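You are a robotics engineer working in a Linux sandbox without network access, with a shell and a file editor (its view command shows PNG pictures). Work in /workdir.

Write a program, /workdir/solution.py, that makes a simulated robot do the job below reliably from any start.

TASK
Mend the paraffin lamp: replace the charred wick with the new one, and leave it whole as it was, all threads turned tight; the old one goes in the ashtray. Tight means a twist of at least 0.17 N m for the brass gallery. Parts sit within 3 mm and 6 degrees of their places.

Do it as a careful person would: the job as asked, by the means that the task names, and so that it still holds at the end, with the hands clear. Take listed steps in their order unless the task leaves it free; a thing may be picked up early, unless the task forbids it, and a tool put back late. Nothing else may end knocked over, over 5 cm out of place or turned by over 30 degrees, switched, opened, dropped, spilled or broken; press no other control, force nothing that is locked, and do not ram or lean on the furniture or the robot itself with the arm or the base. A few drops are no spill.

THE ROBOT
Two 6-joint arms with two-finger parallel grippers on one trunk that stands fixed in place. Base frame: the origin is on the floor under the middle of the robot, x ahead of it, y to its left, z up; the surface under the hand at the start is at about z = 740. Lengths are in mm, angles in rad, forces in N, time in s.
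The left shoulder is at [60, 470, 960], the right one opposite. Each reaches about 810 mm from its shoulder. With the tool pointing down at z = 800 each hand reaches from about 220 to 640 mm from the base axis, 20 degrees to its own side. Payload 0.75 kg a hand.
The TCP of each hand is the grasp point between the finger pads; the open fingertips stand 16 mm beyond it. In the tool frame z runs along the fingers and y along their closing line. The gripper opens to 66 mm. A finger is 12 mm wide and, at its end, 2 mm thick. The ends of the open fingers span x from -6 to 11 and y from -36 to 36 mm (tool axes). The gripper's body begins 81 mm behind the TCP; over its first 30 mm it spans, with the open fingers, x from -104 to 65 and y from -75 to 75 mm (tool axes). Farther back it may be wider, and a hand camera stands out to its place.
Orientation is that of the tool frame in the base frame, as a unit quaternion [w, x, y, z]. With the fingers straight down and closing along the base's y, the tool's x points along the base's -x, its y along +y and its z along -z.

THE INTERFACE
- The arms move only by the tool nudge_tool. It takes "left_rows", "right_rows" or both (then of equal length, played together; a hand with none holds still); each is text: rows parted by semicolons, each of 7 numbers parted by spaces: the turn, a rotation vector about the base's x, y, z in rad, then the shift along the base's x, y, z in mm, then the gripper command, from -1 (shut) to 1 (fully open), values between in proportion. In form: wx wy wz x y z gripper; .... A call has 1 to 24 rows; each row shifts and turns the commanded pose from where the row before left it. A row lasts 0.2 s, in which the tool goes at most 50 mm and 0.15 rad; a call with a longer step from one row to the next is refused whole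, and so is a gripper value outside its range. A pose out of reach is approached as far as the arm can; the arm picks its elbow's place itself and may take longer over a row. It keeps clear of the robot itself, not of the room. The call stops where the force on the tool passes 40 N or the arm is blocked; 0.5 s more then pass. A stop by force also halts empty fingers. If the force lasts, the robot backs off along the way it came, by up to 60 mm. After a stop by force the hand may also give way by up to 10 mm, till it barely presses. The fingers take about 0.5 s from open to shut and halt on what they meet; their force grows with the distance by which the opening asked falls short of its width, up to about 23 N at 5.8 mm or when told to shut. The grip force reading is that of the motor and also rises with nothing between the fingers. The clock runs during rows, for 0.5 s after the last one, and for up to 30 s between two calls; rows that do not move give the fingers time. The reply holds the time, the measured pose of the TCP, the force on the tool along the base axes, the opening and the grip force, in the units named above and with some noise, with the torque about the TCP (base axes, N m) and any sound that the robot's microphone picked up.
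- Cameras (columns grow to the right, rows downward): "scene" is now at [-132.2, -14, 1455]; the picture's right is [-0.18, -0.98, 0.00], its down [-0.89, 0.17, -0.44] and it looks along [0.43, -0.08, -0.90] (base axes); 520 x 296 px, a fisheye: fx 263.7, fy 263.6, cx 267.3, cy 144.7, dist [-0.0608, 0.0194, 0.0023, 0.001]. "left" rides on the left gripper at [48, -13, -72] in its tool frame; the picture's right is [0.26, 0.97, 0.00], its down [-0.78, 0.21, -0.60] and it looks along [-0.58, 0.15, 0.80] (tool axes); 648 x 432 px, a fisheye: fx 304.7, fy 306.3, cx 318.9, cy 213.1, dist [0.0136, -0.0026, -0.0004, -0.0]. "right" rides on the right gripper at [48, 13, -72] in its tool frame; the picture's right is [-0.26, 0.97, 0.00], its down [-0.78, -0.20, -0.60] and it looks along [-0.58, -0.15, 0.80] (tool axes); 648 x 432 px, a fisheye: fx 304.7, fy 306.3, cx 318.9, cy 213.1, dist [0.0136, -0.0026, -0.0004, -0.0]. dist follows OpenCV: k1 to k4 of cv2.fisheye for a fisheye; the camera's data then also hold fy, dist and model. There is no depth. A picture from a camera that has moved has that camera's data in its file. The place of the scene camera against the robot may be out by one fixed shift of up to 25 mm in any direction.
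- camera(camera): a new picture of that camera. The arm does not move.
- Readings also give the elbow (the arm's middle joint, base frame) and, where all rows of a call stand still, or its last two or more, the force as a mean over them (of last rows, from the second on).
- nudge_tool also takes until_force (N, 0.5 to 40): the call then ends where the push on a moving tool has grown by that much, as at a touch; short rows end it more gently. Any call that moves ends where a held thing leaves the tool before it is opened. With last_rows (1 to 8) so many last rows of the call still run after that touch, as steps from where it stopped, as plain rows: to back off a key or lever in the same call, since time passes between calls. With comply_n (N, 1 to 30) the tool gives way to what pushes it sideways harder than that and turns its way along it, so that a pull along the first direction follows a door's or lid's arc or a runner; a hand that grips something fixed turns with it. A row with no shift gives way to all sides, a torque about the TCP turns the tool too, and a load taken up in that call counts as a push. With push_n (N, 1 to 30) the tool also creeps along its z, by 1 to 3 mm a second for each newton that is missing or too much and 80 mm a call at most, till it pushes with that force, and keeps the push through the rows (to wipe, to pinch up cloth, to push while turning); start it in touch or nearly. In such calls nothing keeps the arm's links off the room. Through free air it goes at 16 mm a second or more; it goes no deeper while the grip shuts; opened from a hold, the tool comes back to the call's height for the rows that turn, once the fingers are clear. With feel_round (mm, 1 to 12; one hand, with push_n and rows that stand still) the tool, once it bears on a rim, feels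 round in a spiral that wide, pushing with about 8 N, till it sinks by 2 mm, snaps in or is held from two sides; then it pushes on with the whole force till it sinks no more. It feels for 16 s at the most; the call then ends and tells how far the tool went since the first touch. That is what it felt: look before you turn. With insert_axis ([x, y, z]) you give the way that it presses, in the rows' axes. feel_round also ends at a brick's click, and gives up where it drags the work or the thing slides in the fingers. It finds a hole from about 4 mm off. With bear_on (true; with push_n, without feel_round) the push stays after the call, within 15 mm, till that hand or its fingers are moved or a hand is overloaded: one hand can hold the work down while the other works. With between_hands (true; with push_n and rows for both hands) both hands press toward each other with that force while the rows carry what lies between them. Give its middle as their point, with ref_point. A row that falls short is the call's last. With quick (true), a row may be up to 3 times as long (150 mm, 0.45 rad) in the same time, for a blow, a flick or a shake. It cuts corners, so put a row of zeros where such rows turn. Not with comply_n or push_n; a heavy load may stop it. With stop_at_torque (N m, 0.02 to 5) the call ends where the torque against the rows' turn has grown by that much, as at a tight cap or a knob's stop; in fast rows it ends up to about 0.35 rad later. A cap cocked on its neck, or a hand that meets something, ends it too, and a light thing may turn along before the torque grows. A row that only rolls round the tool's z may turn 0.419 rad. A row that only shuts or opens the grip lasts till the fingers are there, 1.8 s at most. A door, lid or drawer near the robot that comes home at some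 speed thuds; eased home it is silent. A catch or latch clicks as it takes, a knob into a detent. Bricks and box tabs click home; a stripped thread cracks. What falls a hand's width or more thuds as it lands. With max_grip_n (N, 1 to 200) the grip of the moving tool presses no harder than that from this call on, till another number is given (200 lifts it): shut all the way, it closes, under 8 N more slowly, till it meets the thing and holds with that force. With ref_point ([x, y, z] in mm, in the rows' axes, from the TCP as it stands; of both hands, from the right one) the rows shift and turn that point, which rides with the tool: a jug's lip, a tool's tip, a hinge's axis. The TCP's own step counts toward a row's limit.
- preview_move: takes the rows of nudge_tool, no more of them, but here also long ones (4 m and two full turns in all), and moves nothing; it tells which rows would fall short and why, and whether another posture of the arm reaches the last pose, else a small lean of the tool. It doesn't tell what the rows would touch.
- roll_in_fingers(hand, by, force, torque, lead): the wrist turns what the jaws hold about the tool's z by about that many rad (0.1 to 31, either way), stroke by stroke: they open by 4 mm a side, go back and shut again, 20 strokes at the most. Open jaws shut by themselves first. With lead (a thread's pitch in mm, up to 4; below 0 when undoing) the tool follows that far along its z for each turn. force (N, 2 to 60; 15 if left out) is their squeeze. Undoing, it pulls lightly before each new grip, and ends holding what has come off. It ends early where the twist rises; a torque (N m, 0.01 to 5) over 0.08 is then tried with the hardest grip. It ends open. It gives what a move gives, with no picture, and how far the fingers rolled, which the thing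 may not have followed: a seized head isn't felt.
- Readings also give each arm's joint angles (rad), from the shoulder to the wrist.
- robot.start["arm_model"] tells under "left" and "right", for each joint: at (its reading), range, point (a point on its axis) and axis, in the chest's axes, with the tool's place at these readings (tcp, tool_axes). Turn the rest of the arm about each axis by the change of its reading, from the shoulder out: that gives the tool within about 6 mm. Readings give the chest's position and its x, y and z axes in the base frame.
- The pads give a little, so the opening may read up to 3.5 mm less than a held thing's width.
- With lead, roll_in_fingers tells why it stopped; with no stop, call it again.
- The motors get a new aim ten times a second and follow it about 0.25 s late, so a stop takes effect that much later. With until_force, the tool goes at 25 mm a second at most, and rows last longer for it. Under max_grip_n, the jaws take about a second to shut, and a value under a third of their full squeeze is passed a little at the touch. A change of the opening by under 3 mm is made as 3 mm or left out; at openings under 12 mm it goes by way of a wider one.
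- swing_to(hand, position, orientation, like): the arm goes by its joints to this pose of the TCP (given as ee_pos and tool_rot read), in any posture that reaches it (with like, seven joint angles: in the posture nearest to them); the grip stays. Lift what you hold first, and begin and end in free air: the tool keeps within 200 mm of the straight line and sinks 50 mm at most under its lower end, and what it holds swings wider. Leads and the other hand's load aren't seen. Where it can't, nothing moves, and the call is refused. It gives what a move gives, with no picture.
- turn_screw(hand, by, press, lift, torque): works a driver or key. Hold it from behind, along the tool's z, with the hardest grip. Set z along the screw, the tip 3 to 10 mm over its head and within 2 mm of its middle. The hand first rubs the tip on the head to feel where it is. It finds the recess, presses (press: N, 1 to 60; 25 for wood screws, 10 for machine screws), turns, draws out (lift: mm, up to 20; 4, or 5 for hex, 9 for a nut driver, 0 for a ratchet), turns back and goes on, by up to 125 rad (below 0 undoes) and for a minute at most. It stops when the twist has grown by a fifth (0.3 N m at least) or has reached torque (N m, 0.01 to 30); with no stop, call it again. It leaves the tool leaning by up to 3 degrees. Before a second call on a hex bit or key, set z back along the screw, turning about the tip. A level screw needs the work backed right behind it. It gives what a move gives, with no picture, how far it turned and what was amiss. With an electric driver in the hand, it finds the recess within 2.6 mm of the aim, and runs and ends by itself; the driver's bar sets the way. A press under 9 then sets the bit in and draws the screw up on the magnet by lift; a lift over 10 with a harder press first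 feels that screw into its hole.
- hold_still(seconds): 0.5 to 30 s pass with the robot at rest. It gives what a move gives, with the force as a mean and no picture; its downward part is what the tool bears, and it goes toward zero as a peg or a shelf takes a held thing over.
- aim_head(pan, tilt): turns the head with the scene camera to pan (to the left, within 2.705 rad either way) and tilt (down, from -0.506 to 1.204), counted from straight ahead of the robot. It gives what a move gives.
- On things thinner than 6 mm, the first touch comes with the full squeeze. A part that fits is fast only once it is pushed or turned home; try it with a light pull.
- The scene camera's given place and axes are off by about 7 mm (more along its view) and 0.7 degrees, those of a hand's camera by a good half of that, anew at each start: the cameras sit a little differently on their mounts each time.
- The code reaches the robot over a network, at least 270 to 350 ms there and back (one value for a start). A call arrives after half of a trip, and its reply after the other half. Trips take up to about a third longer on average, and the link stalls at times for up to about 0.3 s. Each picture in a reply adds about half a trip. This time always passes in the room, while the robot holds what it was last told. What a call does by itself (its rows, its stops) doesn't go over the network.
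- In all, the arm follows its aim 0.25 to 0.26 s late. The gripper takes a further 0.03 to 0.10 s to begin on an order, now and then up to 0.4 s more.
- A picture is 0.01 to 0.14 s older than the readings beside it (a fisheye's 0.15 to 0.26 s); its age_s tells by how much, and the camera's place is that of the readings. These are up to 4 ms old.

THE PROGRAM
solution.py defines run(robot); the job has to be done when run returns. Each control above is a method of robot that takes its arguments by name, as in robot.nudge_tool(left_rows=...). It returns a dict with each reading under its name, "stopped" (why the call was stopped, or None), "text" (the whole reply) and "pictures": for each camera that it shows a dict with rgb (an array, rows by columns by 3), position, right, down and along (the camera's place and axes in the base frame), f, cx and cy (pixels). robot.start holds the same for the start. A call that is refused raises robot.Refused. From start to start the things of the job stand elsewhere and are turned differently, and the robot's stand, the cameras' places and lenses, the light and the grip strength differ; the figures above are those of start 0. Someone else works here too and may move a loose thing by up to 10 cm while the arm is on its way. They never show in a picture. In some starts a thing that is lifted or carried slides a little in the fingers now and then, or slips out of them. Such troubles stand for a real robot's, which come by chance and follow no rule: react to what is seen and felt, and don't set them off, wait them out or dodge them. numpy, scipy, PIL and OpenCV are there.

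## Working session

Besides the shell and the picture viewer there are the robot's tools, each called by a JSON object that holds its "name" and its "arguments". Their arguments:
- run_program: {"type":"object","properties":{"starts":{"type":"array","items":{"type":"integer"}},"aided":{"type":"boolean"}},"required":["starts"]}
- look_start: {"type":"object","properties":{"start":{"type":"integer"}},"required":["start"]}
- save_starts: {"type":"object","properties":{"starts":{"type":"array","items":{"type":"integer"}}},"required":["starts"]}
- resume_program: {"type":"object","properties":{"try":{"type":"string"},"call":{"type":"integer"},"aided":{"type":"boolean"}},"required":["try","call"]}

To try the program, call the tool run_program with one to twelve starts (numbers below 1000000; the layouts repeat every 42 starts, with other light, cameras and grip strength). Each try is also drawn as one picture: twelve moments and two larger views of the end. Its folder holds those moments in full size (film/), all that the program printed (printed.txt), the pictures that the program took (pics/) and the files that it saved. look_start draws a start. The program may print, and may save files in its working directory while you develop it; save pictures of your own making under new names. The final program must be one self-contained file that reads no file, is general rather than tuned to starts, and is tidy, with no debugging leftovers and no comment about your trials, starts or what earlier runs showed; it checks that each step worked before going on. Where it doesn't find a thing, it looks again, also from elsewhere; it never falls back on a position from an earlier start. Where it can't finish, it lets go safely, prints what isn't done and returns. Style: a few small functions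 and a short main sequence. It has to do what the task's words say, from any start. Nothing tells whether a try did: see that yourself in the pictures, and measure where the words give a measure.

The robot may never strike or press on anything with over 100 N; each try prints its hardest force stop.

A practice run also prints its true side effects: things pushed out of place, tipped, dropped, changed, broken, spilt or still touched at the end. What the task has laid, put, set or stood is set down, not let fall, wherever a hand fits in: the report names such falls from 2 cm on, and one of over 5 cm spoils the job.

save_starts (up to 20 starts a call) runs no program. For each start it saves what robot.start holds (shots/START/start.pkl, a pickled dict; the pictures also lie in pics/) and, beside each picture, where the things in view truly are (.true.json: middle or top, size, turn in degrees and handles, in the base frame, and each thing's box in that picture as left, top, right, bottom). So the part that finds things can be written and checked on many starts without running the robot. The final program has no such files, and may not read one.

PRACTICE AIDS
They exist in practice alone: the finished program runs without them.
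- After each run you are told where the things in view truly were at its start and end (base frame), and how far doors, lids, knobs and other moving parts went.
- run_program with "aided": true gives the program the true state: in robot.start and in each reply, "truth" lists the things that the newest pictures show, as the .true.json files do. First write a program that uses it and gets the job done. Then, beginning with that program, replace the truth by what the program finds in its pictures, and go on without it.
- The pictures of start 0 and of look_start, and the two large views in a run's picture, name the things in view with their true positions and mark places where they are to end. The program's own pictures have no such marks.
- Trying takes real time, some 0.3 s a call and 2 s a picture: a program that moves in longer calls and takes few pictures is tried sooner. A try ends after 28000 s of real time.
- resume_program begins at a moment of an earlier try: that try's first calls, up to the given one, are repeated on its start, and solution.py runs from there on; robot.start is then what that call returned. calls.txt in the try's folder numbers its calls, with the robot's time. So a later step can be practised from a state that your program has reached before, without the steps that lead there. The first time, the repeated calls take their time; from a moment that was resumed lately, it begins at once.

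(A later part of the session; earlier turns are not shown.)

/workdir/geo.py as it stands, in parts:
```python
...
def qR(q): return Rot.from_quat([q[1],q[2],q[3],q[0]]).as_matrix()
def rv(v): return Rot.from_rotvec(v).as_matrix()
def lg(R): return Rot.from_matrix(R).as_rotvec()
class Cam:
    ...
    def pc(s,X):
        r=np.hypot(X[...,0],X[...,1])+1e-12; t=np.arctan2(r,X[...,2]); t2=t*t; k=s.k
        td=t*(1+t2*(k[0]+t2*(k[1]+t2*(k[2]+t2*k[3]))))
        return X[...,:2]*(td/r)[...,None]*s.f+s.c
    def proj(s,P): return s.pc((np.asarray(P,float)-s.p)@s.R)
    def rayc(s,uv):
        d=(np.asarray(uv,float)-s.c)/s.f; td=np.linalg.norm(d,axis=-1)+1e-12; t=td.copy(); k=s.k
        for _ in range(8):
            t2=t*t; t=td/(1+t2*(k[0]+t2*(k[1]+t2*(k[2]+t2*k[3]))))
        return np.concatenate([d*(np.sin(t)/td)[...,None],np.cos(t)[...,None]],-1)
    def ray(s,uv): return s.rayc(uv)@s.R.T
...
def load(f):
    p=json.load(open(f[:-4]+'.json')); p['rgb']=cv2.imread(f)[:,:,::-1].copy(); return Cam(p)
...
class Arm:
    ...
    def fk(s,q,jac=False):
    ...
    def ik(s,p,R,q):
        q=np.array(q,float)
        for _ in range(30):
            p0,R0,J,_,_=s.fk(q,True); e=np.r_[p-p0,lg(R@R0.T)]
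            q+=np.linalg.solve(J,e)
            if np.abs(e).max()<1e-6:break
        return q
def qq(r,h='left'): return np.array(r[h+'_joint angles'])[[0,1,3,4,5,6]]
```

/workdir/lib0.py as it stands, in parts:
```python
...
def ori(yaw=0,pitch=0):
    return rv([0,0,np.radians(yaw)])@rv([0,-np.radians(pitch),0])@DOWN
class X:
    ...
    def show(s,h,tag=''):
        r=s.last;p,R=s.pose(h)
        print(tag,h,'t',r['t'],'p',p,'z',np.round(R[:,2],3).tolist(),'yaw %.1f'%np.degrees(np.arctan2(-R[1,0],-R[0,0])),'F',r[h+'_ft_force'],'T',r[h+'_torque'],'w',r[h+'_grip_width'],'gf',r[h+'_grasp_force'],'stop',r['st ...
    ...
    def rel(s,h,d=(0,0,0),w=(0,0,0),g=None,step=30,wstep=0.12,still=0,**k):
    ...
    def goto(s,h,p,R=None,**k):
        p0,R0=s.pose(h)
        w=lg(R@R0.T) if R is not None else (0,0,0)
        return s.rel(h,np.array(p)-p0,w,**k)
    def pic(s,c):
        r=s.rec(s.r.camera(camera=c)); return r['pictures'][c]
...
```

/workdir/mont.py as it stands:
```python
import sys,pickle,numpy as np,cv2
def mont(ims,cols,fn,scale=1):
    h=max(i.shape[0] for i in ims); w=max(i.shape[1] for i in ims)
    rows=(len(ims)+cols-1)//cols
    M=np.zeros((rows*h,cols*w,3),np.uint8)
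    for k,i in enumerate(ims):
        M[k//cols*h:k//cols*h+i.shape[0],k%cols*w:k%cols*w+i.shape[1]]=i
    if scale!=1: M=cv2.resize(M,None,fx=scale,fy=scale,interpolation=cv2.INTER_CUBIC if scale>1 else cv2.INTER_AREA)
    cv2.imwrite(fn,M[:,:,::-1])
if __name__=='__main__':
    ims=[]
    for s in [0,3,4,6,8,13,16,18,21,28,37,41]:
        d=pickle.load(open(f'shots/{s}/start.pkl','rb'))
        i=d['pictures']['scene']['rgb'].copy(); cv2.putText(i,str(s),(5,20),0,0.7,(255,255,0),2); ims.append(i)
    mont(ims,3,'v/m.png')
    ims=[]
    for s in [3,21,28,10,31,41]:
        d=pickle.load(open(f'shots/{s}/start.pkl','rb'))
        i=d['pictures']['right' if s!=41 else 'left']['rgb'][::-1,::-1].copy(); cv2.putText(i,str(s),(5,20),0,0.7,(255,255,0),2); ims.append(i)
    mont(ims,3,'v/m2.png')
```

View /workdir/v/a.png

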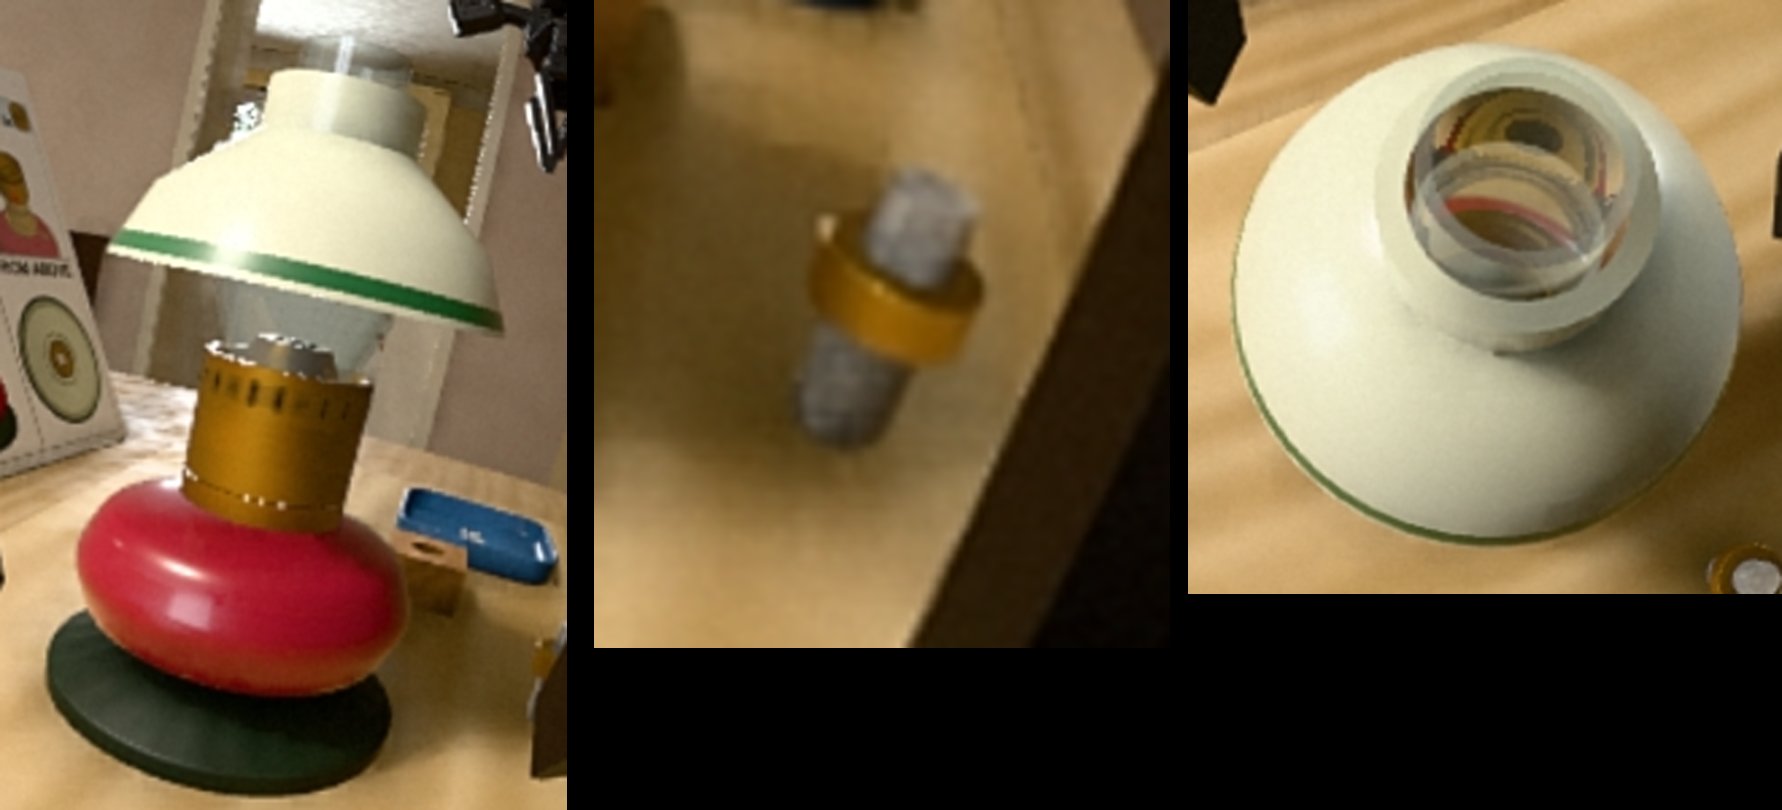

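```bash
cd /workdir; cat > ba.py <<'E'
from geo import *
import sys,itertools
from scipy.optimize import least_squares
from scipy.sparse import lil_matrix
def tracks(cams):
    G=np.array([cv2.cvtColor(c.rgb,cv2.COLOR_RGB2GRAY) for c in cams])
    fing=(np.percentile(G,70,axis=0)<75).astype(np.uint8); mask=cv2.erode(1-cv2.morphologyEx(fing,cv2.MORPH_CLOSE,np.ones((9,9))),np.ones((9,9)))
    sift=cv2.SIFT_create(contrastThreshold=0.015); F=[]
    for g in G:
        g2=cv2.resize(g,None,fx=2,fy=2,interpolation=cv2.INTER_CUBIC)
        k,d=sift.detectAndCompute(g2,cv2.resize(mask,None,fx=2,fy=2)); uv=(np.array([x.pt for x in k])-.25+.5)/2-.5
        d=np.sqrt(d/d.sum(1,keepdims=True)); F.append((uv,d))
    par={}
    def find(a):
        while par.setdefault(a,a)!=a: a=par[a]
        return a
    bf=cv2.BFMatcher()
    for i,j in itertools.combinations(range(len(cams)),2):
        m=[a for a,b in bf.knnMatch(F[i][1],F[j][1],2) if a.distance<.75*b.distance]
        if len(m)<12: continue
        a=np.array([x.queryIdx for x in m]); b=np.array([x.trainIdx for x in m])
        ra=cams[i].ray(F[i][0][a]); rb=cams[j].ray(F[j][0][b]); t=cams[j].p-cams[i].p; n=np.cross(t,ra); n/=np.linalg.norm(n,axis=1)[:,None]
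        ok=(np.abs((n*rb).sum(1))<.1); a,b=a[ok],b[ok]
        if len(a)<12: continue
        xa=cams[i].rayc(F[i][0][a]); xb=cams[j].rayc(F[j][0][b])
        E,inl=cv2.findEssentialMat(xa[:,:2]/xa[:,2:],xb[:,:2]/xb[:,2:],np.eye(3),cv2.RANSAC,.999,.003)
        if E is None or inl.sum()<12: continue
        for x,y in zip(a[inl.ravel()>0],b[inl.ravel()>0]): par[find((i,x))]=find((j,y))
    T={}
    for k in list(par): T.setdefault(find(k),[]).append(k)
    out=[]
    for t in T.values():
        if len(t)>=3 and len({i for i,_ in t})==len(t): out.append([(i,F[i][0][x]) for i,x in t])
    return out
def tri(cams,t):
    A=np.zeros((3,3));b=np.zeros(3)
    for i,uv in t:
        d=cams[i].ray(uv); M=np.eye(3)-np.outer(d,d); A+=M; b+=M@cams[i].p
    return np.linalg.solve(A+1e-9*np.eye(3),b)
def ba(cams,T,it=30):
    n=len(cams); p0=np.array([c.p for c in cams]); R0=np.array([c.R for c in cams])
    X=np.array([tri(cams,t) for t in T])
    ok=[all((x-cams[i].p)@cams[i].ray(uv)>100 and np.linalg.norm(cams[i].proj(x)-uv)<15 for i,uv in t) and np.linalg.norm(x)<6000 for x,t in zip(X,T)]
    T=[t for t,o in zip(T,ok) if o]; X=X[ok]
    ci=np.array([i for t in T for i,_ in t]); pi=np.array([k for k,t in enumerate(T) for _ in t]); uv=np.array([u for t in T for _,u in t])
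    p=p0.copy();R=R0.copy(); c0=cams[0]
    for k in range(it):
        def f(dp,dw,dX): 
            v=X[pi]+dX-p[ci]-dp; v=v-np.cross(dw,v); return c0.pc(np.einsum('nij,ni->nj',R[ci],v))
        z=np.zeros(3); u=f(z,z,z); r=uv-u; E=np.eye(3)
        JX=np.stack([(f(z,z,e*.01)-u)/.01 for e in E],-1); Jw=np.stack([(f(z,e*1e-5,z)-u)/1e-5 for e in E],-1); Jc=np.concatenate([-JX,Jw],-1)
        s=max(.4,6*.75**k); w=1/(1+(r**2).sum(1)/s**2)**2/.3**2
        U=np.zeros((n,6,6));V=np.tile(np.eye(3)*1e-5,(len(X),1,1));W=np.zeros((n,len(X),6,3));gc=np.zeros((n,6));gp=np.zeros((len(X),3))
        np.add.at(U,ci,np.einsum('n,nai,naj->nij',w,Jc,Jc));np.add.at(V,pi,np.einsum('n,nai,naj->nij',w,JX,JX));W[ci,pi]=np.einsum('n,nai,naj->nij',w,Jc,JX)
        np.add.at(gc,ci,np.einsum('n,nai,na->ni',w,Jc,r));np.add.at(gp,pi,np.einsum('n,nai,na->ni',w,JX,r))
        pr=np.r_[[1/8**2]*3,[1/.06**2]*3]; U+=np.diag(pr); gc+=pr*np.c_[p0-p,[lg(a@b.T) for a,b in zip(R0,R)]]
        Vi=np.linalg.inv(V); Wf=W.transpose(0,2,1,3).reshape(n*6,-1,3); Y=np.einsum('apj,pjk->apk',Wf,Vi)
        S=-Y.reshape(n*6,-1)@Wf.reshape(n*6,-1).T
        for i in range(n): S[6*i:6*i+6,6*i:6*i+6]+=U[i]
        dc=np.linalg.solve(S,gc.ravel()-Y.reshape(n*6,-1)@gp.ravel()); dX=np.einsum('pjk,pk->pj',Vi,gp-np.einsum('apj,a->pj',Wf,dc)); dc=dc.reshape(n,6)
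        p+=dc[:,:3]; R=np.array([rv(d[3:])@a for d,a in zip(dc,R)]); X+=dX
    e=np.linalg.norm(r,axis=1); print('tracks',len(T),'med',np.median(e),'inl per cam',np.bincount(ci[e<1],minlength=n))
    return p,R,X,np.bincount(ci[e<1],minlength=n)
if __name__=='__main__':
    for run in sys.argv[1:]:
        st,out,pics=pickle.load(open(run+'/d.pkl','rb'))
        cams=[Cam(p) for r,p in pics]; T=tracks(cams); res=ba(cams,T)
        pickle.dump(res,open(run+'/ba.pkl','wb'))
        if run==sys.argv[1]:
          for c,p,R in zip(cams,*res[:2]): print(p-c.p,np.degrees(lg(R@c.R.T)))
E
time python3 ba.py runs/006_start0 runs/006_start5 runs/006_start12
```

```text
tracks 1062 med 0.14851804097965843 inl per cam [272 245 171 322 277 253 318 342 219 169 378 163  96  69  25  49  75  33  20 259 180  81  10]
[-1.68 -0.68  4.61] [-1.21  1.49  0.36]
[-2.16 -3.09  2.38] [-1.25  1.22  0.42]
[-3.46  1.06  4.49] [-1.37  1.51  0.37]
[-4.38  1.21  0.12] [0.15 1.84 0.34]
[-4.43  3.49 -0.99] [1.03 2.18 0.46]
[-4.29  1.53 -2.16] [1.08 1.89 0.47]
[-2.19 -0.34  3.53] [ 0.09  1.86 -0.18]
[-0.96 -1.07  1.83] [-0.    1.92  0.45]
[-3.84  0.97  3.38] [ 0.06  1.94 -0.1 ]
[-2.39 -2.44  2.1 ] [ 0.    1.63 -0.21]
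[-3.4  -0.98  2.54] [ 0.01  1.91 -0.07]
[-0.77 -4.62  3.37] [-1.72  0.98  0.39]
[ 2.95 -3.33  1.92] [-1.55  0.9   1.24]
[ 5.02 -2.24  1.04] [-1.22  0.64  2.12]
[11.23 -5.72  4.58] [-2.55 -0.2   1.62]
[5.29 1.32 0.5 ] [-0.56  0.79  2.28]
[ 5.41  1.71 -1.55] [-1.71  0.67  1.8 ]
[4.33 2.39 0.43] [-1.6   0.83  1.9 ]
[-3.52  0.09 -9.4 ] [-2.35 -0.38  2.47]
[-2.71  1.16 -0.68] [-0.64  1.56  0.71]
[-3.96  1.   -4.32] [1.47 1.91 0.37]
[ 2.48  2.4  -6.65] [1.77 1.64 1.69]
[  7.43   6.2  -11.09] [1.36 1.82 0.95]
tracks 1071 med 0.16311503251451964 inl per cam [339 186 155 315 300 229 313 398 270 199 397 181 148  75  63  58 109  24  26 271 181  71  51]
tracks 950 med 0.1581386126601861 inl per cam [268 201 174 309 229 245 314 331 207 174 368 116  72  52  26  68  70  29  17 232 168  91  27]
real	0m46.856s
user	1m3.821s
sys	0m2.115s
```

```bash
cd /workdir; cat > sor.py <<'E'
from geo import *
from scipy.ndimage import map_coordinates
class Solid:
    """profile: closed polygon (r,z,crease) running up the outside and down the inside."""
    def __init__(s,prof,clear=False):
        s.P=np.array(prof,float); s.clear=clear
        s.z0=s.P[:,1].min()-2; H=int((s.P[:,1].max()+2-s.z0)*4); W=int(s.P[:,0].max()*4+8)
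        g=np.zeros((H,W),np.uint8); cv2.fillPoly(g,[np.round((s.P[:,:2]-[0,s.z0])*4).astype(np.int32)],1)
        s.grid=cv2.erode(g,np.ones((5,5),np.uint8),borderType=cv2.BORDER_REPLICATE)>0
    def hides(s,X,eye):
        d=eye-X; L=np.linalg.norm(d,axis=1,keepdims=True); t=np.arange(1,160,.8)
        Q=X[:,None]+(d/L)[:,None]*t[None,:,None]
        i=np.clip(np.round((Q[...,2]-s.z0)*4).astype(int),0,s.grid.shape[0]-1); j=np.clip(np.round(np.hypot(Q[...,0],Q[...,1])*4).astype(int),0,s.grid.shape[1]-1)
        return (s.grid[i,j]&(t<L)).any(1)
    def outline(s,eye,step=2.5):
        """points, tangents, and (vertex, share of the next vertex, azimuth)"""
        P=s.P; Nx=np.roll(P,-1,0); d=(Nx-P)[:,:2]; L=np.linalg.norm(d,axis=1)+1e-9; n=np.c_[d[:,1],-d[:,0]]/L[:,None]
        rho=np.hypot(eye[0],eye[1]); a0=np.arctan2(eye[1],eye[0]); out=[]
        for i,(r,z,c) in enumerate(P):
            if r>0:
                a=a0+np.linspace(0,2*np.pi,int(2*np.pi*r/step)+4,endpoint=False)
                face=[n[k,0]*(rho*np.cos(a-a0)-r)+n[k,1]*(eye[2]-z)>0 for k in(i-1,i)]
                keep=(face[0]!=face[1])|((c>0)&(face[0]|face[1])) if not s.clear else np.full(len(a),c>0)
                if c>=0: out+=[(i,0,x,0) for x in a[keep]]
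            if abs(n[i,0])>1e-3 and rho>1e-3:
                cs=(r-n[i,1]*(eye[2]-z)/n[i,0])/rho
                if abs(cs)<1 and r+Nx[i,0]>0 and (n[i,0]>0 or not s.clear):
                    m=int(L[i]/step+.5)
                    out+=[(i,(k+.5)/m,a0+sg*np.arccos(cs),1) for sg in(-1,1) for k in range(m)]
        o=np.array(out); i=o[:,0].astype(int); c,sn=np.cos(o[:,2]),np.sin(o[:,2])
        rz=P[i,:2]+d[i]*o[:,1:2]; X=np.c_[rz[:,0]*c,rz[:,0]*sn,rz[:,1]]
        T=np.where(o[:,3:4]>0,np.c_[d[i,0]*c,d[i,0]*sn,d[i,1]]/L[i,None],np.c_[-sn,c,0*c])
        return X,T,o
def prep(rgb,sig=.7):
    f=np.sqrt(rgb.astype(np.float32)+4)*16
    return cv2.GaussianBlur(f,(0,0),sig)
def lines(I,uv,nrm,w,ds=.5):
    s=np.arange(-w-1,w+1.01,ds); t=np.c_[-nrm[:,1],nrm[:,0]]; v=0
    for k in(-1,0,1):
        Q=(uv[:,None]+nrm[:,None]*s[None,:,None]+k*t[:,None]).astype(np.float32)
        v=v+cv2.remap(I,Q[...,0],Q[...,1],cv2.INTER_LINEAR,borderMode=cv2.BORDER_REPLICATE)/3
    g=v[:,2:]-v[:,:-2]; m=g.mean(2,keepdims=True)
    return s[1:-1],np.sqrt((m[...,0]**2)+2*((g-m)**2).sum(2))
def peaks(s,g,sig):
    pk=(g[:,1:-1]>=g[:,:-2])&(g[:,1:-1]>g[:,2:])
    sc=pk*np.sqrt(g[:,1:-1])*np.exp(-.5*(s[1:-1]/sig)**2); k=sc.argmax(1)+1; i=np.arange(len(g))
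    a,b,c=g[i,k-1],g[i,k],g[i,k+1]
    off=s[k]+.5*(a-c)/np.minimum(a-2*b+c,-1e-6)*(s[1]-s[0])
    return off,np.where(sc.max(1)>0,b,0)
def normals(cam,X,T):
    uv=cam.proj(X); t=cam.proj(X+T*.05)-uv; L=np.linalg.norm(t,axis=1,keepdims=True)+1e-9; t/=L
    return uv,np.c_[t[:,1],-t[:,0]],L[:,0]/.05
E
cat > t4.py <<'E'
from sor import *
from mont import mont
from scipy.optimize import least_squares
import sys
run=sys.argv[1]
st,out,pics=pickle.load(open(run+'/d.pkl','rb')); p,R,_,cnt=pickle.load(open(run+'/ba.pkl','rb'))
cams=[Cam(q) for r,q in pics]
for c,a,b in zip(cams,p,R): c.p,c.R=a,b
# triangulate colour blobs for a first alignment
def blob(c,kind):
    f=c.rgb.astype(float)+8; r,g,b=f[...,0],f[...,1],f[...,2]
    m={'red':(r>2.4*g)&(r>70)&(b>.85*g),'blue':(b>1.5*r)&(b>70)}[kind]
    n,l,s,ce=cv2.connectedComponentsWithStats(cv2.morphologyEx(m.astype(np.uint8),cv2.MORPH_CLOSE,np.ones((5,5)))); k=1+s[1:,4].argmax(); return ce[k],s[k,4]
from ba import tri
print(tri(cams,[(i,blob(cams[i],'red')[0]) for i in (12,13,14,15)]),tri(cams,[(i,blob(cams[i],'blue')[0]) for i in (7,11,21,9)]))
FONT=[(0,0,0),(60,0,1),(60,5,1),(25,14,0),(35,18,0),(47,26,0),(53,38,0),(53,46,0),(47,58,0),(35,66,0),(25,69,1),(25,113,1),(0,113,0)]
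SHADE=[(60,136,1),(58,142,1),(55,154,0),(43,169,0),(24,182,1),(24,196,1),(19.5,196,1),(19.5,180,0),(56,136,0)]
ims=[]
for i in [4,6,11,12,14,15]:
    c=cams[i]; im=cv2.resize(c.rgb,None,fx=2,fy=2); O=np.array([420,130,749.])
    S=[Solid(FONT),Solid(SHADE)]
    for s in S:
        X,T,o=s.outline(c.p-O); v=~np.any([q.hides(X,c.p-O) for q in S],0)
        for u in c.proj(X[v]+O): cv2.circle(im,tuple(np.round(u*2+.5).astype(int)),1,(0,255,255),-1)
    ims.append(im[::-1,::-1][:,400:1000])
mont(ims,6,'v/a.png',.55)
E
python3 t4.py runs/006_start0
```

```text
[419.45 146.08 800.33] [ 323.6  -120.14  760.43]
```

View /workdir/v/a.png

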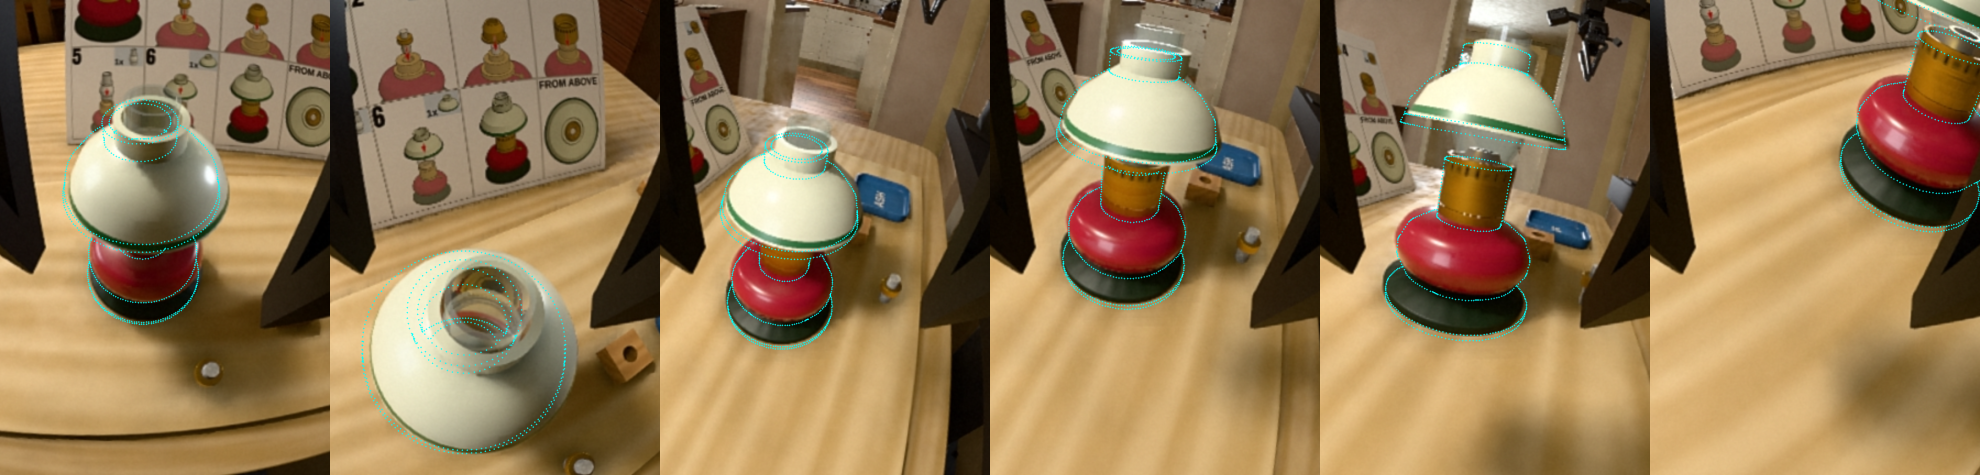

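```bash
cd /workdir; cat > pf.py <<'E'
from sor import *
from mont import mont
def finger_mask(cams):
    G=np.array([cv2.cvtColor(c.rgb,cv2.COLOR_RGB2GRAY) for c in cams])
    f=(np.percentile(G,60,axis=0)<75).astype(np.uint8); return cv2.dilate(cv2.morphologyEx(f,cv2.MORPH_CLOSE,np.ones((9,9))),np.ones((9,9)))>0
def fitall(cams,masks,profs,sig,O,Ro,camsig,wins,clear=(),use=None):
    """profs: list of profiles sharing the frame (O,Ro); sig: same shape priors"""
    I=[prep(c.rgb) for c in cams]; profs=[np.array(p,float) for p in profs]; P0=[p.copy() for p in profs]
    off=np.cumsum([0]+[2*len(p) for p in profs]); nP=off[-1]; n=len(cams); N=nP+7+6*n
    acc=np.zeros(N); pri=np.r_[np.concatenate([np.ravel(s) for s in sig]),[20]*3,.1,.1,1e-6,1e-6,np.ravel(camsig)]
    for w in wins:
        S=[Solid(p,k in clear) for k,p in enumerate(profs)]; H=np.diag(1/pri**2); g=-acc/pri**2; res=[]
        for ci,c in enumerate(cams):
            eye=(c.p-O)@Ro
            for k,s in enumerate(S):
                if use and k not in use[ci]: continue
                X,T,o=s.outline(eye,2); v=~np.any([q.hides(X,eye) for j,q in enumerate(S) if not q.clear and (not use or j in use[ci])],0)
                X,T,o=X[v],T[v],o[v]; W=X@Ro.T+O; uv,nr,L=normals(c,W,T@Ro.T)
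                ok=(uv>4).all(1)&(uv<[643,427]).all(1); ok[ok]=~masks[ci][uv[ok,1].astype(int),uv[ok,0].astype(int)]
                if ok.sum()<5: continue
                X,W,o,uv,nr,L=X[ok],W[ok],o[ok],uv[ok],nr[ok],L[ok]
                d,a=peaks(*lines(I[ci],uv,nr,w*2),w)
                G=np.stack([((c.proj(W+e*.01)-uv)*nr).sum(1)/.01 for e in np.eye(3)],1)
                J=np.zeros((len(X),N)); i=o[:,0].astype(int); j=(i+1)%len(s.P); Go=G@Ro; gr=Go[:,0]*np.cos(o[:,2])+Go[:,1]*np.sin(o[:,2]); r=np.arange(len(X))
                for idx,sh in((i,1-o[:,1]),(j,o[:,1])):
                    J[r,off[k]+2*idx]+=gr*sh; J[r,off[k]+2*idx+1]+=Go[:,2]*sh
                J[:,nP:nP+3]=G; J[:,nP+3:nP+6]=np.cross(W-O,G); b=nP+7+6*ci
                J[:,b:b+3]=-G; J[:,b+3:b+6]=-np.cross(W-c.p,G)
                wt=np.clip(a/12,0,1)**2/(1+(d/(w*.5))**2)**2/(.5*w)**2*np.minimum(L,1)
                H+=J.T@(J*wt[:,None]); g+=J.T@(wt*d); res+=list(np.abs(d[a>12]))
        x=np.linalg.solve(H,g); acc+=x
        for k,p in enumerate(profs): p[:,:2]+=x[off[k]:off[k+1]].reshape(-1,2)
        O=O+x[nP:nP+3]; Ro=rv(x[nP+3:nP+6])@Ro
        for ci,c in enumerate(cams): b=nP+7+6*ci; c.p=c.p+x[b:b+3]; c.R=rv(x[b+3:b+6])@c.R
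    print('median',np.median(res),len(res))
    return profs,O,Ro
def overlay(c,solids,O,Ro,s=3,box=None,flip=True):
    im=cv2.resize(c.rgb,None,fx=s,fy=s,interpolation=cv2.INTER_CUBIC); eye=(c.p-O)@Ro; U=[]
    for q in solids:
        X,T,o=q.outline(eye,2); v=~np.any([k.hides(X,eye) for k in solids if not k.clear]+[np.zeros(len(X),bool)],0)
        for u in c.proj(X[v]@Ro.T+O): cv2.circle(im,tuple(np.round((u+.5)*s-.5).astype(int)),1,(0,255,255),-1); U.append(u)
    U=np.array(U); a=np.maximum(U.min(0)-10,0).astype(int)*s; b=(U.max(0)+10).astype(int)*s
    im=im[a[1]:b[1],a[0]:b[0]]
    return im[::-1,::-1] if flip else im
E
cat > t5.py <<'E'
from pf import *
import sys
FONT=[(0,0,0),(60,0,1),(60,5,1),(25,14,0),(35,18,0),(42,22,0),(47,26,0),(51,32,0),(53,38,0),(53,46,0),(51,52,0),(47,58,0),(42,62,0),(35,66,0),(25,69,1),(25,113,1),(0,113,0)]
SHADE=[(60,136,1),(59.5,138,1),(58,143,1),(55,154,0),(43,169,0),(24,182,1),(24,196,1),(19.5,196,1),(19.5,180,0),(56,136,0)]
sF=np.full((len(FONT),2),1.5); sF[0]=sF[-1]=1e-3; sF[1]=[1.5,1e-3]; sF[3]=1e-3
sS=np.full((len(SHADE),2),1.5); sS[-2:]=1e-3
for run in sys.argv[1:]:
    st,out,pics=pickle.load(open(run+'/d.pkl','rb')); p,R,_,cnt=pickle.load(open(run+'/ba.pkl','rb'))
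    cams=[Cam(q) for r,q in pics]
    for c,a,b in zip(cams,p,R): c.p,c.R=a,b
    m=finger_mask(cams); M=[m]*len(cams)
    cs=np.array([[1e-3]*3+[1e-6]*3]*len(cams))
    good=[i for i in range(len(cams)) if cnt[i]>150]
    _,O,Ro=fitall([cams[i] for i in good],M,[FONT,SHADE],[sF*1e-3,sS*1e-3],np.array([420,130,749.]),np.eye(3),cs[good],[12,12,10,8,8,6,6,4,4,3,3])
    cs=np.array([[.2]*3+[.0005]*3 if k>150 else [3]*3+[.01]*3 for k in cnt])
    _,O,Ro=fitall(cams,M,[FONT,SHADE],[sF*1e-3,sS*1e-3],O,Ro,cs,[6,4,4,3,3])
    P,O,Ro=fitall(cams,M,[FONT,SHADE],[sF,sS],O,Ro,cs,[3,3,2,2,2,1.5,1.5,1,1,1,1])
    print(O,np.degrees(lg(Ro))); print([[(round(float(a),1),round(float(b),1)) for a,b,_ in q] for q in P])
    pickle.dump(([c.p for c in cams],[c.R for c in cams],O,Ro,P),open(run+'/pf.pkl','wb'))
    if run==sys.argv[1]: mont([overlay(cams[i],[Solid(q) for q in P],O,Ro) for i in [4,6,12,14]],4,'v/a.png',.75)
E
time python3 t5.py runs/006_start0 runs/006_start5 runs/006_start12
```

```text
median 0.740318700671196 8776
median 0.665557511150837 13368
median 0.20643746852874756 12628
[422.99 126.93 752.91] [ 1.14 -2.52 -0.  ]
[[(0.0, 0.0), (60.3, -0.0), (60.8, 2.2), (25.0, 14.0), (35.0, 18.0), (41.8, 22.6), (49.2, 27.0), (51.9, 31.1), (54.8, 37.2), (54.6, 45.8), (51.6, 52.8), (48.3, 58.7), (43.9, 62.0), (34.8, 65.6), (25.6, 68.0), (26.2, 113.0), (0.0, 113.0)], [(60.2, 136.1), (59.8, 138.7), (57.8, 143.5), (51.1, 158.3), (40.4, 167.6), (23.6, 180.3), (23.8, 197.6), (18.6, 197.6), (19.5, 180.0), (56.0, 136.0)]]
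median 0.7971337214112282 8478
median 0.7176989689469337 13154
median 0.20251722633838654 11581
[420.98 128.97 746.62] [-0.03 -0.15  0.  ]
[[(0.0, 0.0), (59.7, 0.0), (60.0, 0.5), (25.0, 14.0), (35.0, 18.4), (41.8, 22.4), (49.0, 27.1), (51.4, 30.8), (54.4, 36.6), (54.2, 45.2), (52.2, 50.7), (47.6, 58.8), (43.1, 62.0), (34.8, 65.5), (25.4, 67.6), (25.9, 112.2), (0.0, 113.0)], [(59.9, 135.4), (59.3, 138.2), (57.4, 142.7), (50.6, 157.5), (40.3, 166.6), (23.5, 179.4), (23.7, 196.5), (18.4, 196.5), (19.5, 180.0), (56.0, 136.0)]]
median 0.8255152180790901 7214
median 0.6887375041842461 12602
median 0.2317894995212555 12105
[418.87 131.92 747.07] [ 1.28 -1.82  0.05]
[[(0.0, 0.0), (60.2, -0.0), (60.6, 6.0), (25.0, 14.0), (35.0, 18.1), (41.9, 22.1), (48.5, 26.3), (51.4, 29.9), (55.0, 36.8), (54.6, 46.2), (51.9, 52.6), (48.1, 59.3), (44.0, 62.3), (34.8, 65.5), (25.4, 68.0), (26.2, 113.1), (0.0, 113.0)], [(60.7, 136.4), (59.9, 139.2), (58.0, 143.7), (51.5, 158.5), (40.9, 168.4), (23.7, 181.0), (24.0, 198.3), (18.6, 198.3), (19.5, 180.0), (56.0, 136.0)]]
real	0m48.069s
user	1m30.312s
sys	0m0.168s
```

View /workdir/v/a.png

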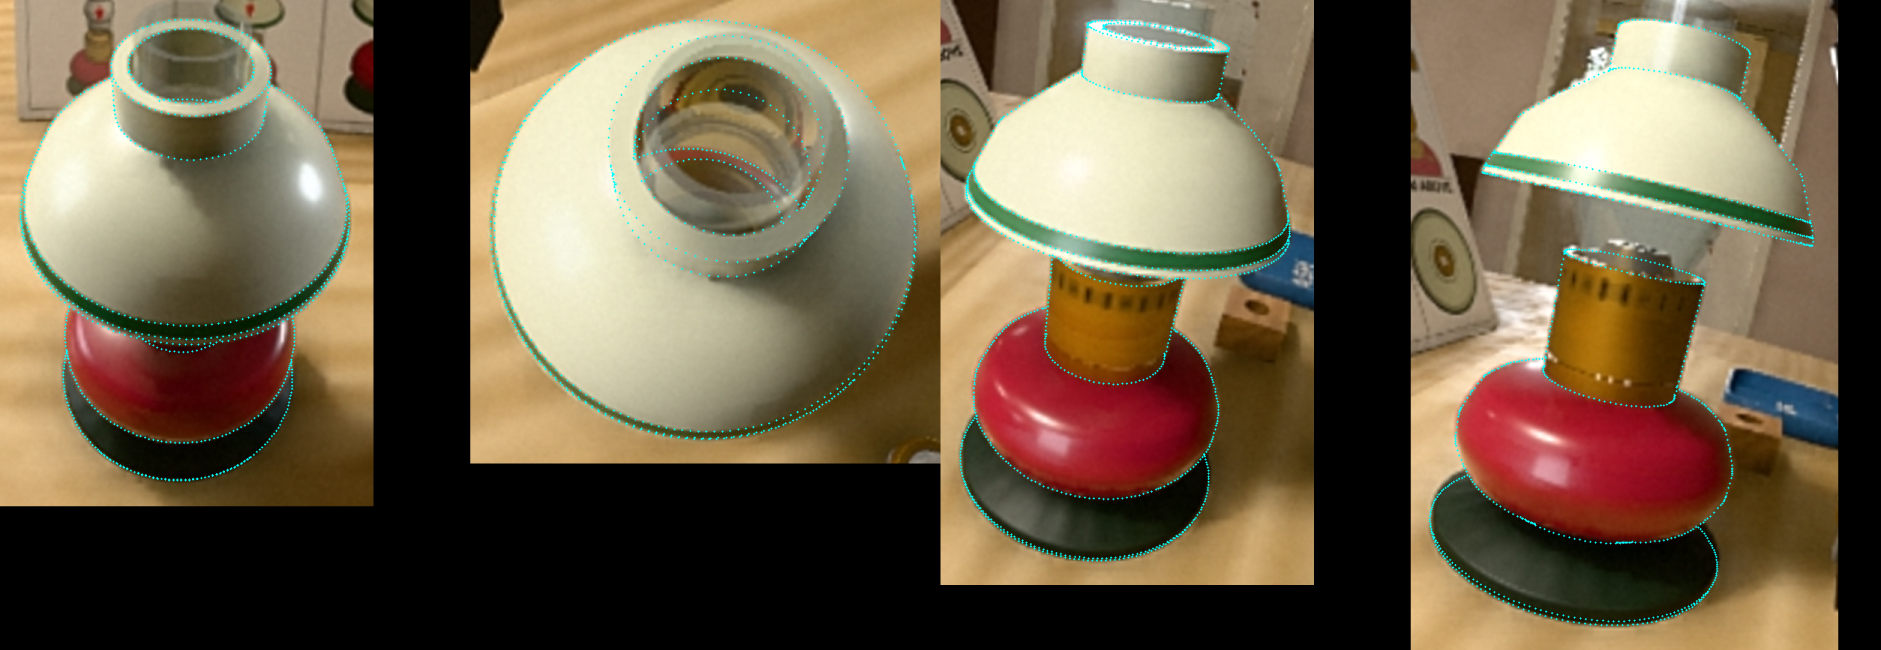

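```bash
cd /workdir; cat > t6.py <<'E'
from geo import *
from scipy.optimize import least_squares
import sys
def feats(A,q):
    p,R,J,ax,pt=A.fk(q,True)
    # gravity moments of unit masses at elbow, wrist, and hand middle
    M=[]
    for c,j in((pt[2],2),(pt[4],4),(p-R[:,2]*100,6),(p-R[:,2]*100+R[:,0]*50,6)):
        M.append([ax[i]@np.cross(c-pt[i],[0,0,-1]) if i<j else 0 for i in range(6)])
    return np.array(M)/100
for run in sys.argv[1:]:
    st,out,pics=pickle.load(open(run+'/d.pkl','rb')); P,Rs,O,Ro,prof=pickle.load(open(run+'/pf.pkl','rb')); cnt=pickle.load(open(run+'/ba.pkl','rb'))[3]
    A=Arm(st['arm_model']['left']); sc=196/prof[1][6][1]
    D=[]
    for (r,pc),p,R,n in zip(pics,P,Rs,cnt):
        if n<45: continue
        c=Cam(pc); q=A.ik(np.array(r['left_ee_pos']),qR(r['left_tool_rot']),qq(r))
        D.append((qq(r),Ro.T@(p-O)*sc,Ro.T@R,feats(A,q),c))
    cp=np.array([48.2,-12.8,-72.6]); cR=Cam(dict(pics[0][1],right=[.2555,.9668,0],down=[-.7757,.2055,-.597],along=[-.577,.152,.802])).R
    def res(x,mode):
        o=[]
        for q,p,R,F,c in D:
            dq=x[:6].copy()
            if mode>=1: dq+=x[13:19]*F[2]
            if mode>=2: dq[1]+=x[19]*F[0,1]+x[20]*F[1,1]; dq[2]+=x[21]*F[1,2]; dq[3:]+=x[22:25]*(F[3]-F[2])[3:]
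            tp,tR=A.fk(q+dq); Y=rv([0,0,x[12]])
            o+=[np.r_[tp+tR@(cp+x[6:9])-(Y@p+[420,130,749]),np.degrees(lg(tR@rv(x[9:12])@cR@(Y@R).T))*4]]
        return np.r_[np.ravel(o),x[:6]/.1,x[6:9]/8,x[9:12]/.02,x[13:]/.1]
    for mode in (0,1,2):
        s=least_squares(res,np.zeros(25),args=(mode,)); e=s.fun[:len(D)*6].reshape(-1,6)*[1,1,1,.25,.25,.25]
        print(run,mode,'rms',e.std(0),'\n  dq',np.degrees(s.x[:6]),'cam',s.x[6:9],np.degrees(s.x[9:12]),'yaw',np.degrees(s.x[12]).round(1),'k',np.degrees(s.x[13:]))
    if run==sys.argv[1]: print(e)
E
python3 t6.py runs/006_start0 runs/006_start5 runs/006_start12
```

```text
runs/006_start0 0 rms [0.59 0.65 1.02 0.15 0.1  0.1 ] 
  dq [-2.36  0.41 -0.78  4.1   2.77  0.09] cam [-2.21  2.48  7.09] [-0.24  0.1  -0.04] yaw 2.5 k [0. 0. 0. 0. 0. 0. 0. 0. 0. 0. 0. 0.]
runs/006_start0 1 rms [0.6  0.68 0.71 0.17 0.08 0.09] 
  dq [-2.35  0.85 -0.23  4.09  2.76  0.04] cam [-1.84  2.57  7.03] [-0.27  0.12 -0.04] yaw 2.4 k [ 0.   -0.09 -0.23 -0.86  0.52 -0.    0.    0.    0.    0.    0.    0.  ]
runs/006_start0 2 rms [0.6  0.57 0.58 0.17 0.08 0.08] 
  dq [-2.31  2.6  -1.05  4.1   2.09  0.09] cam [-3.35  2.63  4.35] [-0.28 -0.34 -0.03] yaw 2.5 k [-0.    0.9  -1.13 -1.26  0.58 -0.    0.58 -1.59  1.39 -1.09 -1.12  0.04]
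[[-0.05 -0.22 -0.26  0.17 -0.17 -0.04]
 [ 0.02  0.14 -0.09  0.15 -0.03 -0.09]
 [ 1.18  0.39 -0.26  0.27 -0.01  0.11]
 [ 0.62 -0.09 -0.54  0.07  0.09 -0.01]
 [-0.45 -0.12 -0.04 -0.17 -0.01  0.05]
 [-0.44 -0.33  0.04 -0.25  0.01 -0.05]
 [-0.39  1.29 -0.53 -0.15 -0.07 -0.03]
 [-0.04  0.84 -0.63  0.08  0.03  0.06]
 [-0.42  1.56 -0.44 -0.16  0.06 -0.11]
 [-0.94  0.01 -0.71 -0.21 -0.08  0.04]
 [-0.01  0.21 -0.06 -0.15 -0.09  0.  ]
 [ 0.37 -0.17  0.79 -0.08 -0.03 -0.01]
 [-0.05 -0.48  0.51 -0.03  0.01  0.03]
 [ 0.72  0.23 -0.18  0.02 -0.02 -0.2 ]
 [-0.22 -0.01 -0.22  0.24 -0.01  0.02]
 [-1.31 -0.34  1.77  0.2   0.11  0.15]
 [ 0.58 -0.62  0.62  0.18  0.21  0.04]
 [-0.14  0.06  0.44 -0.28  0.07 -0.04]
 [-0.88 -0.61 -0.11  0.    0.12  0.01]]
runs/006_start5 0 rms [0.57 0.42 0.66 0.11 0.07 0.09] 
  dq [-0.13  0.01  0.04  0.17 -0.02 -0.01] cam [ 0.47  0.42 -1.86] [ 0.09 -0.   -0.01] yaw 0.1 k [0. 0. 0. 0. 0. 0. 0. 0. 0. 0. 0. 0.]
runs/006_start5 1 rms [0.56 0.42 0.57 0.11 0.07 0.08] 
  dq [-0.12 -0.02  0.57  0.15  0.02 -0.  ] cam [ 0.62  0.42 -1.49] [ 0.09  0.04 -0.01] yaw 0.1 k [ 0.    0.   -0.21 -0.54  0.48 -0.    0.    0.    0.    0.    0.    0.  ]
runs/006_start5 2 rms [0.55 0.42 0.42 0.1  0.07 0.07] 
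  dq [-0.13  0.4   0.42  0.14 -0.16  0.03] cam [ 0.04  0.38 -1.85] [ 0.1  -0.11 -0.01] yaw 0.1 k [ 0.    0.33  0.02 -0.6  -0.02 -0.    0.15 -0.48 -0.15 -0.35 -0.51  0.18]
runs/006_start12 0 rms [0.5  0.78 1.   0.13 0.07 0.09] 
  dq [-1.65  0.09 -0.57  3.33  1.99  0.2 ] cam [-6.82  4.83  5.02] [-0.13 -0.58 -0.06] yaw 1.9 k [0. 0. 0. 0. 0. 0. 0. 0. 0. 0. 0. 0.]
runs/006_start12 1 rms [0.47 0.77 0.65 0.15 0.1  0.08] 
  dq [-1.65  0.26  0.42  3.35  2.04  0.21] cam [-6.53  4.93  5.33] [-0.18 -0.55 -0.06] yaw 1.9 k [-0.   -0.03 -0.38 -0.58  0.45 -0.    0.    0.    0.    0.    0.    0.  ]
runs/006_start12 2 rms [0.47 0.67 0.58 0.13 0.11 0.06] 
  dq [-1.6   2.37 -0.68  3.37  1.27  0.26] cam [-8.19  5.03  1.96] [-0.19 -1.1  -0.06] yaw 1.9 k [ 0.    1.03 -1.71 -1.13  0.85 -0.    0.69 -1.78  1.94 -1.28 -1.21 -0.75]
```

```bash
cd /workdir; cat > e3.py <<'E'
def run(robot):
    x=X(robot); pics=[]
    x.goto('left',(330,330,1050)); x.goto('right',(300,-300,1050))
    x.goto('left',(330,330,860),ori(90,-25),still=2); x.goto('right',(330,-260,900),ori(90,-15),still=2)
    for h in ('left','right'):
        for g in (1,.6,.2,-.2,-.6,-1,1):
            x.rel(h,g=g,still=5); x.show(h); pics.append((h,dict(x.last),x.pic(h)))
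    x.goto('left',(330,330,1050),ori(0,0)); x.goto('right',(300,-260,1050),ori(0,0))
    x.goto('left',(260,60,1020),ori(0,0)); x.goto('right',(260,-130,1030),ori(80,55),still=2); x.show('left'); x.show('right')
    for yaw in (0,-45,-90,-135):
        x.goto('left',(260,60,1020),ori(yaw,0),still=2); pics.append(('other',dict(x.last),x.pic('right')))
    pickle.dump((robot.start,pics),open('d.pkl','wb'))
E
cat lib0.py e3.py > solution.py
```

```text
(no output)
```

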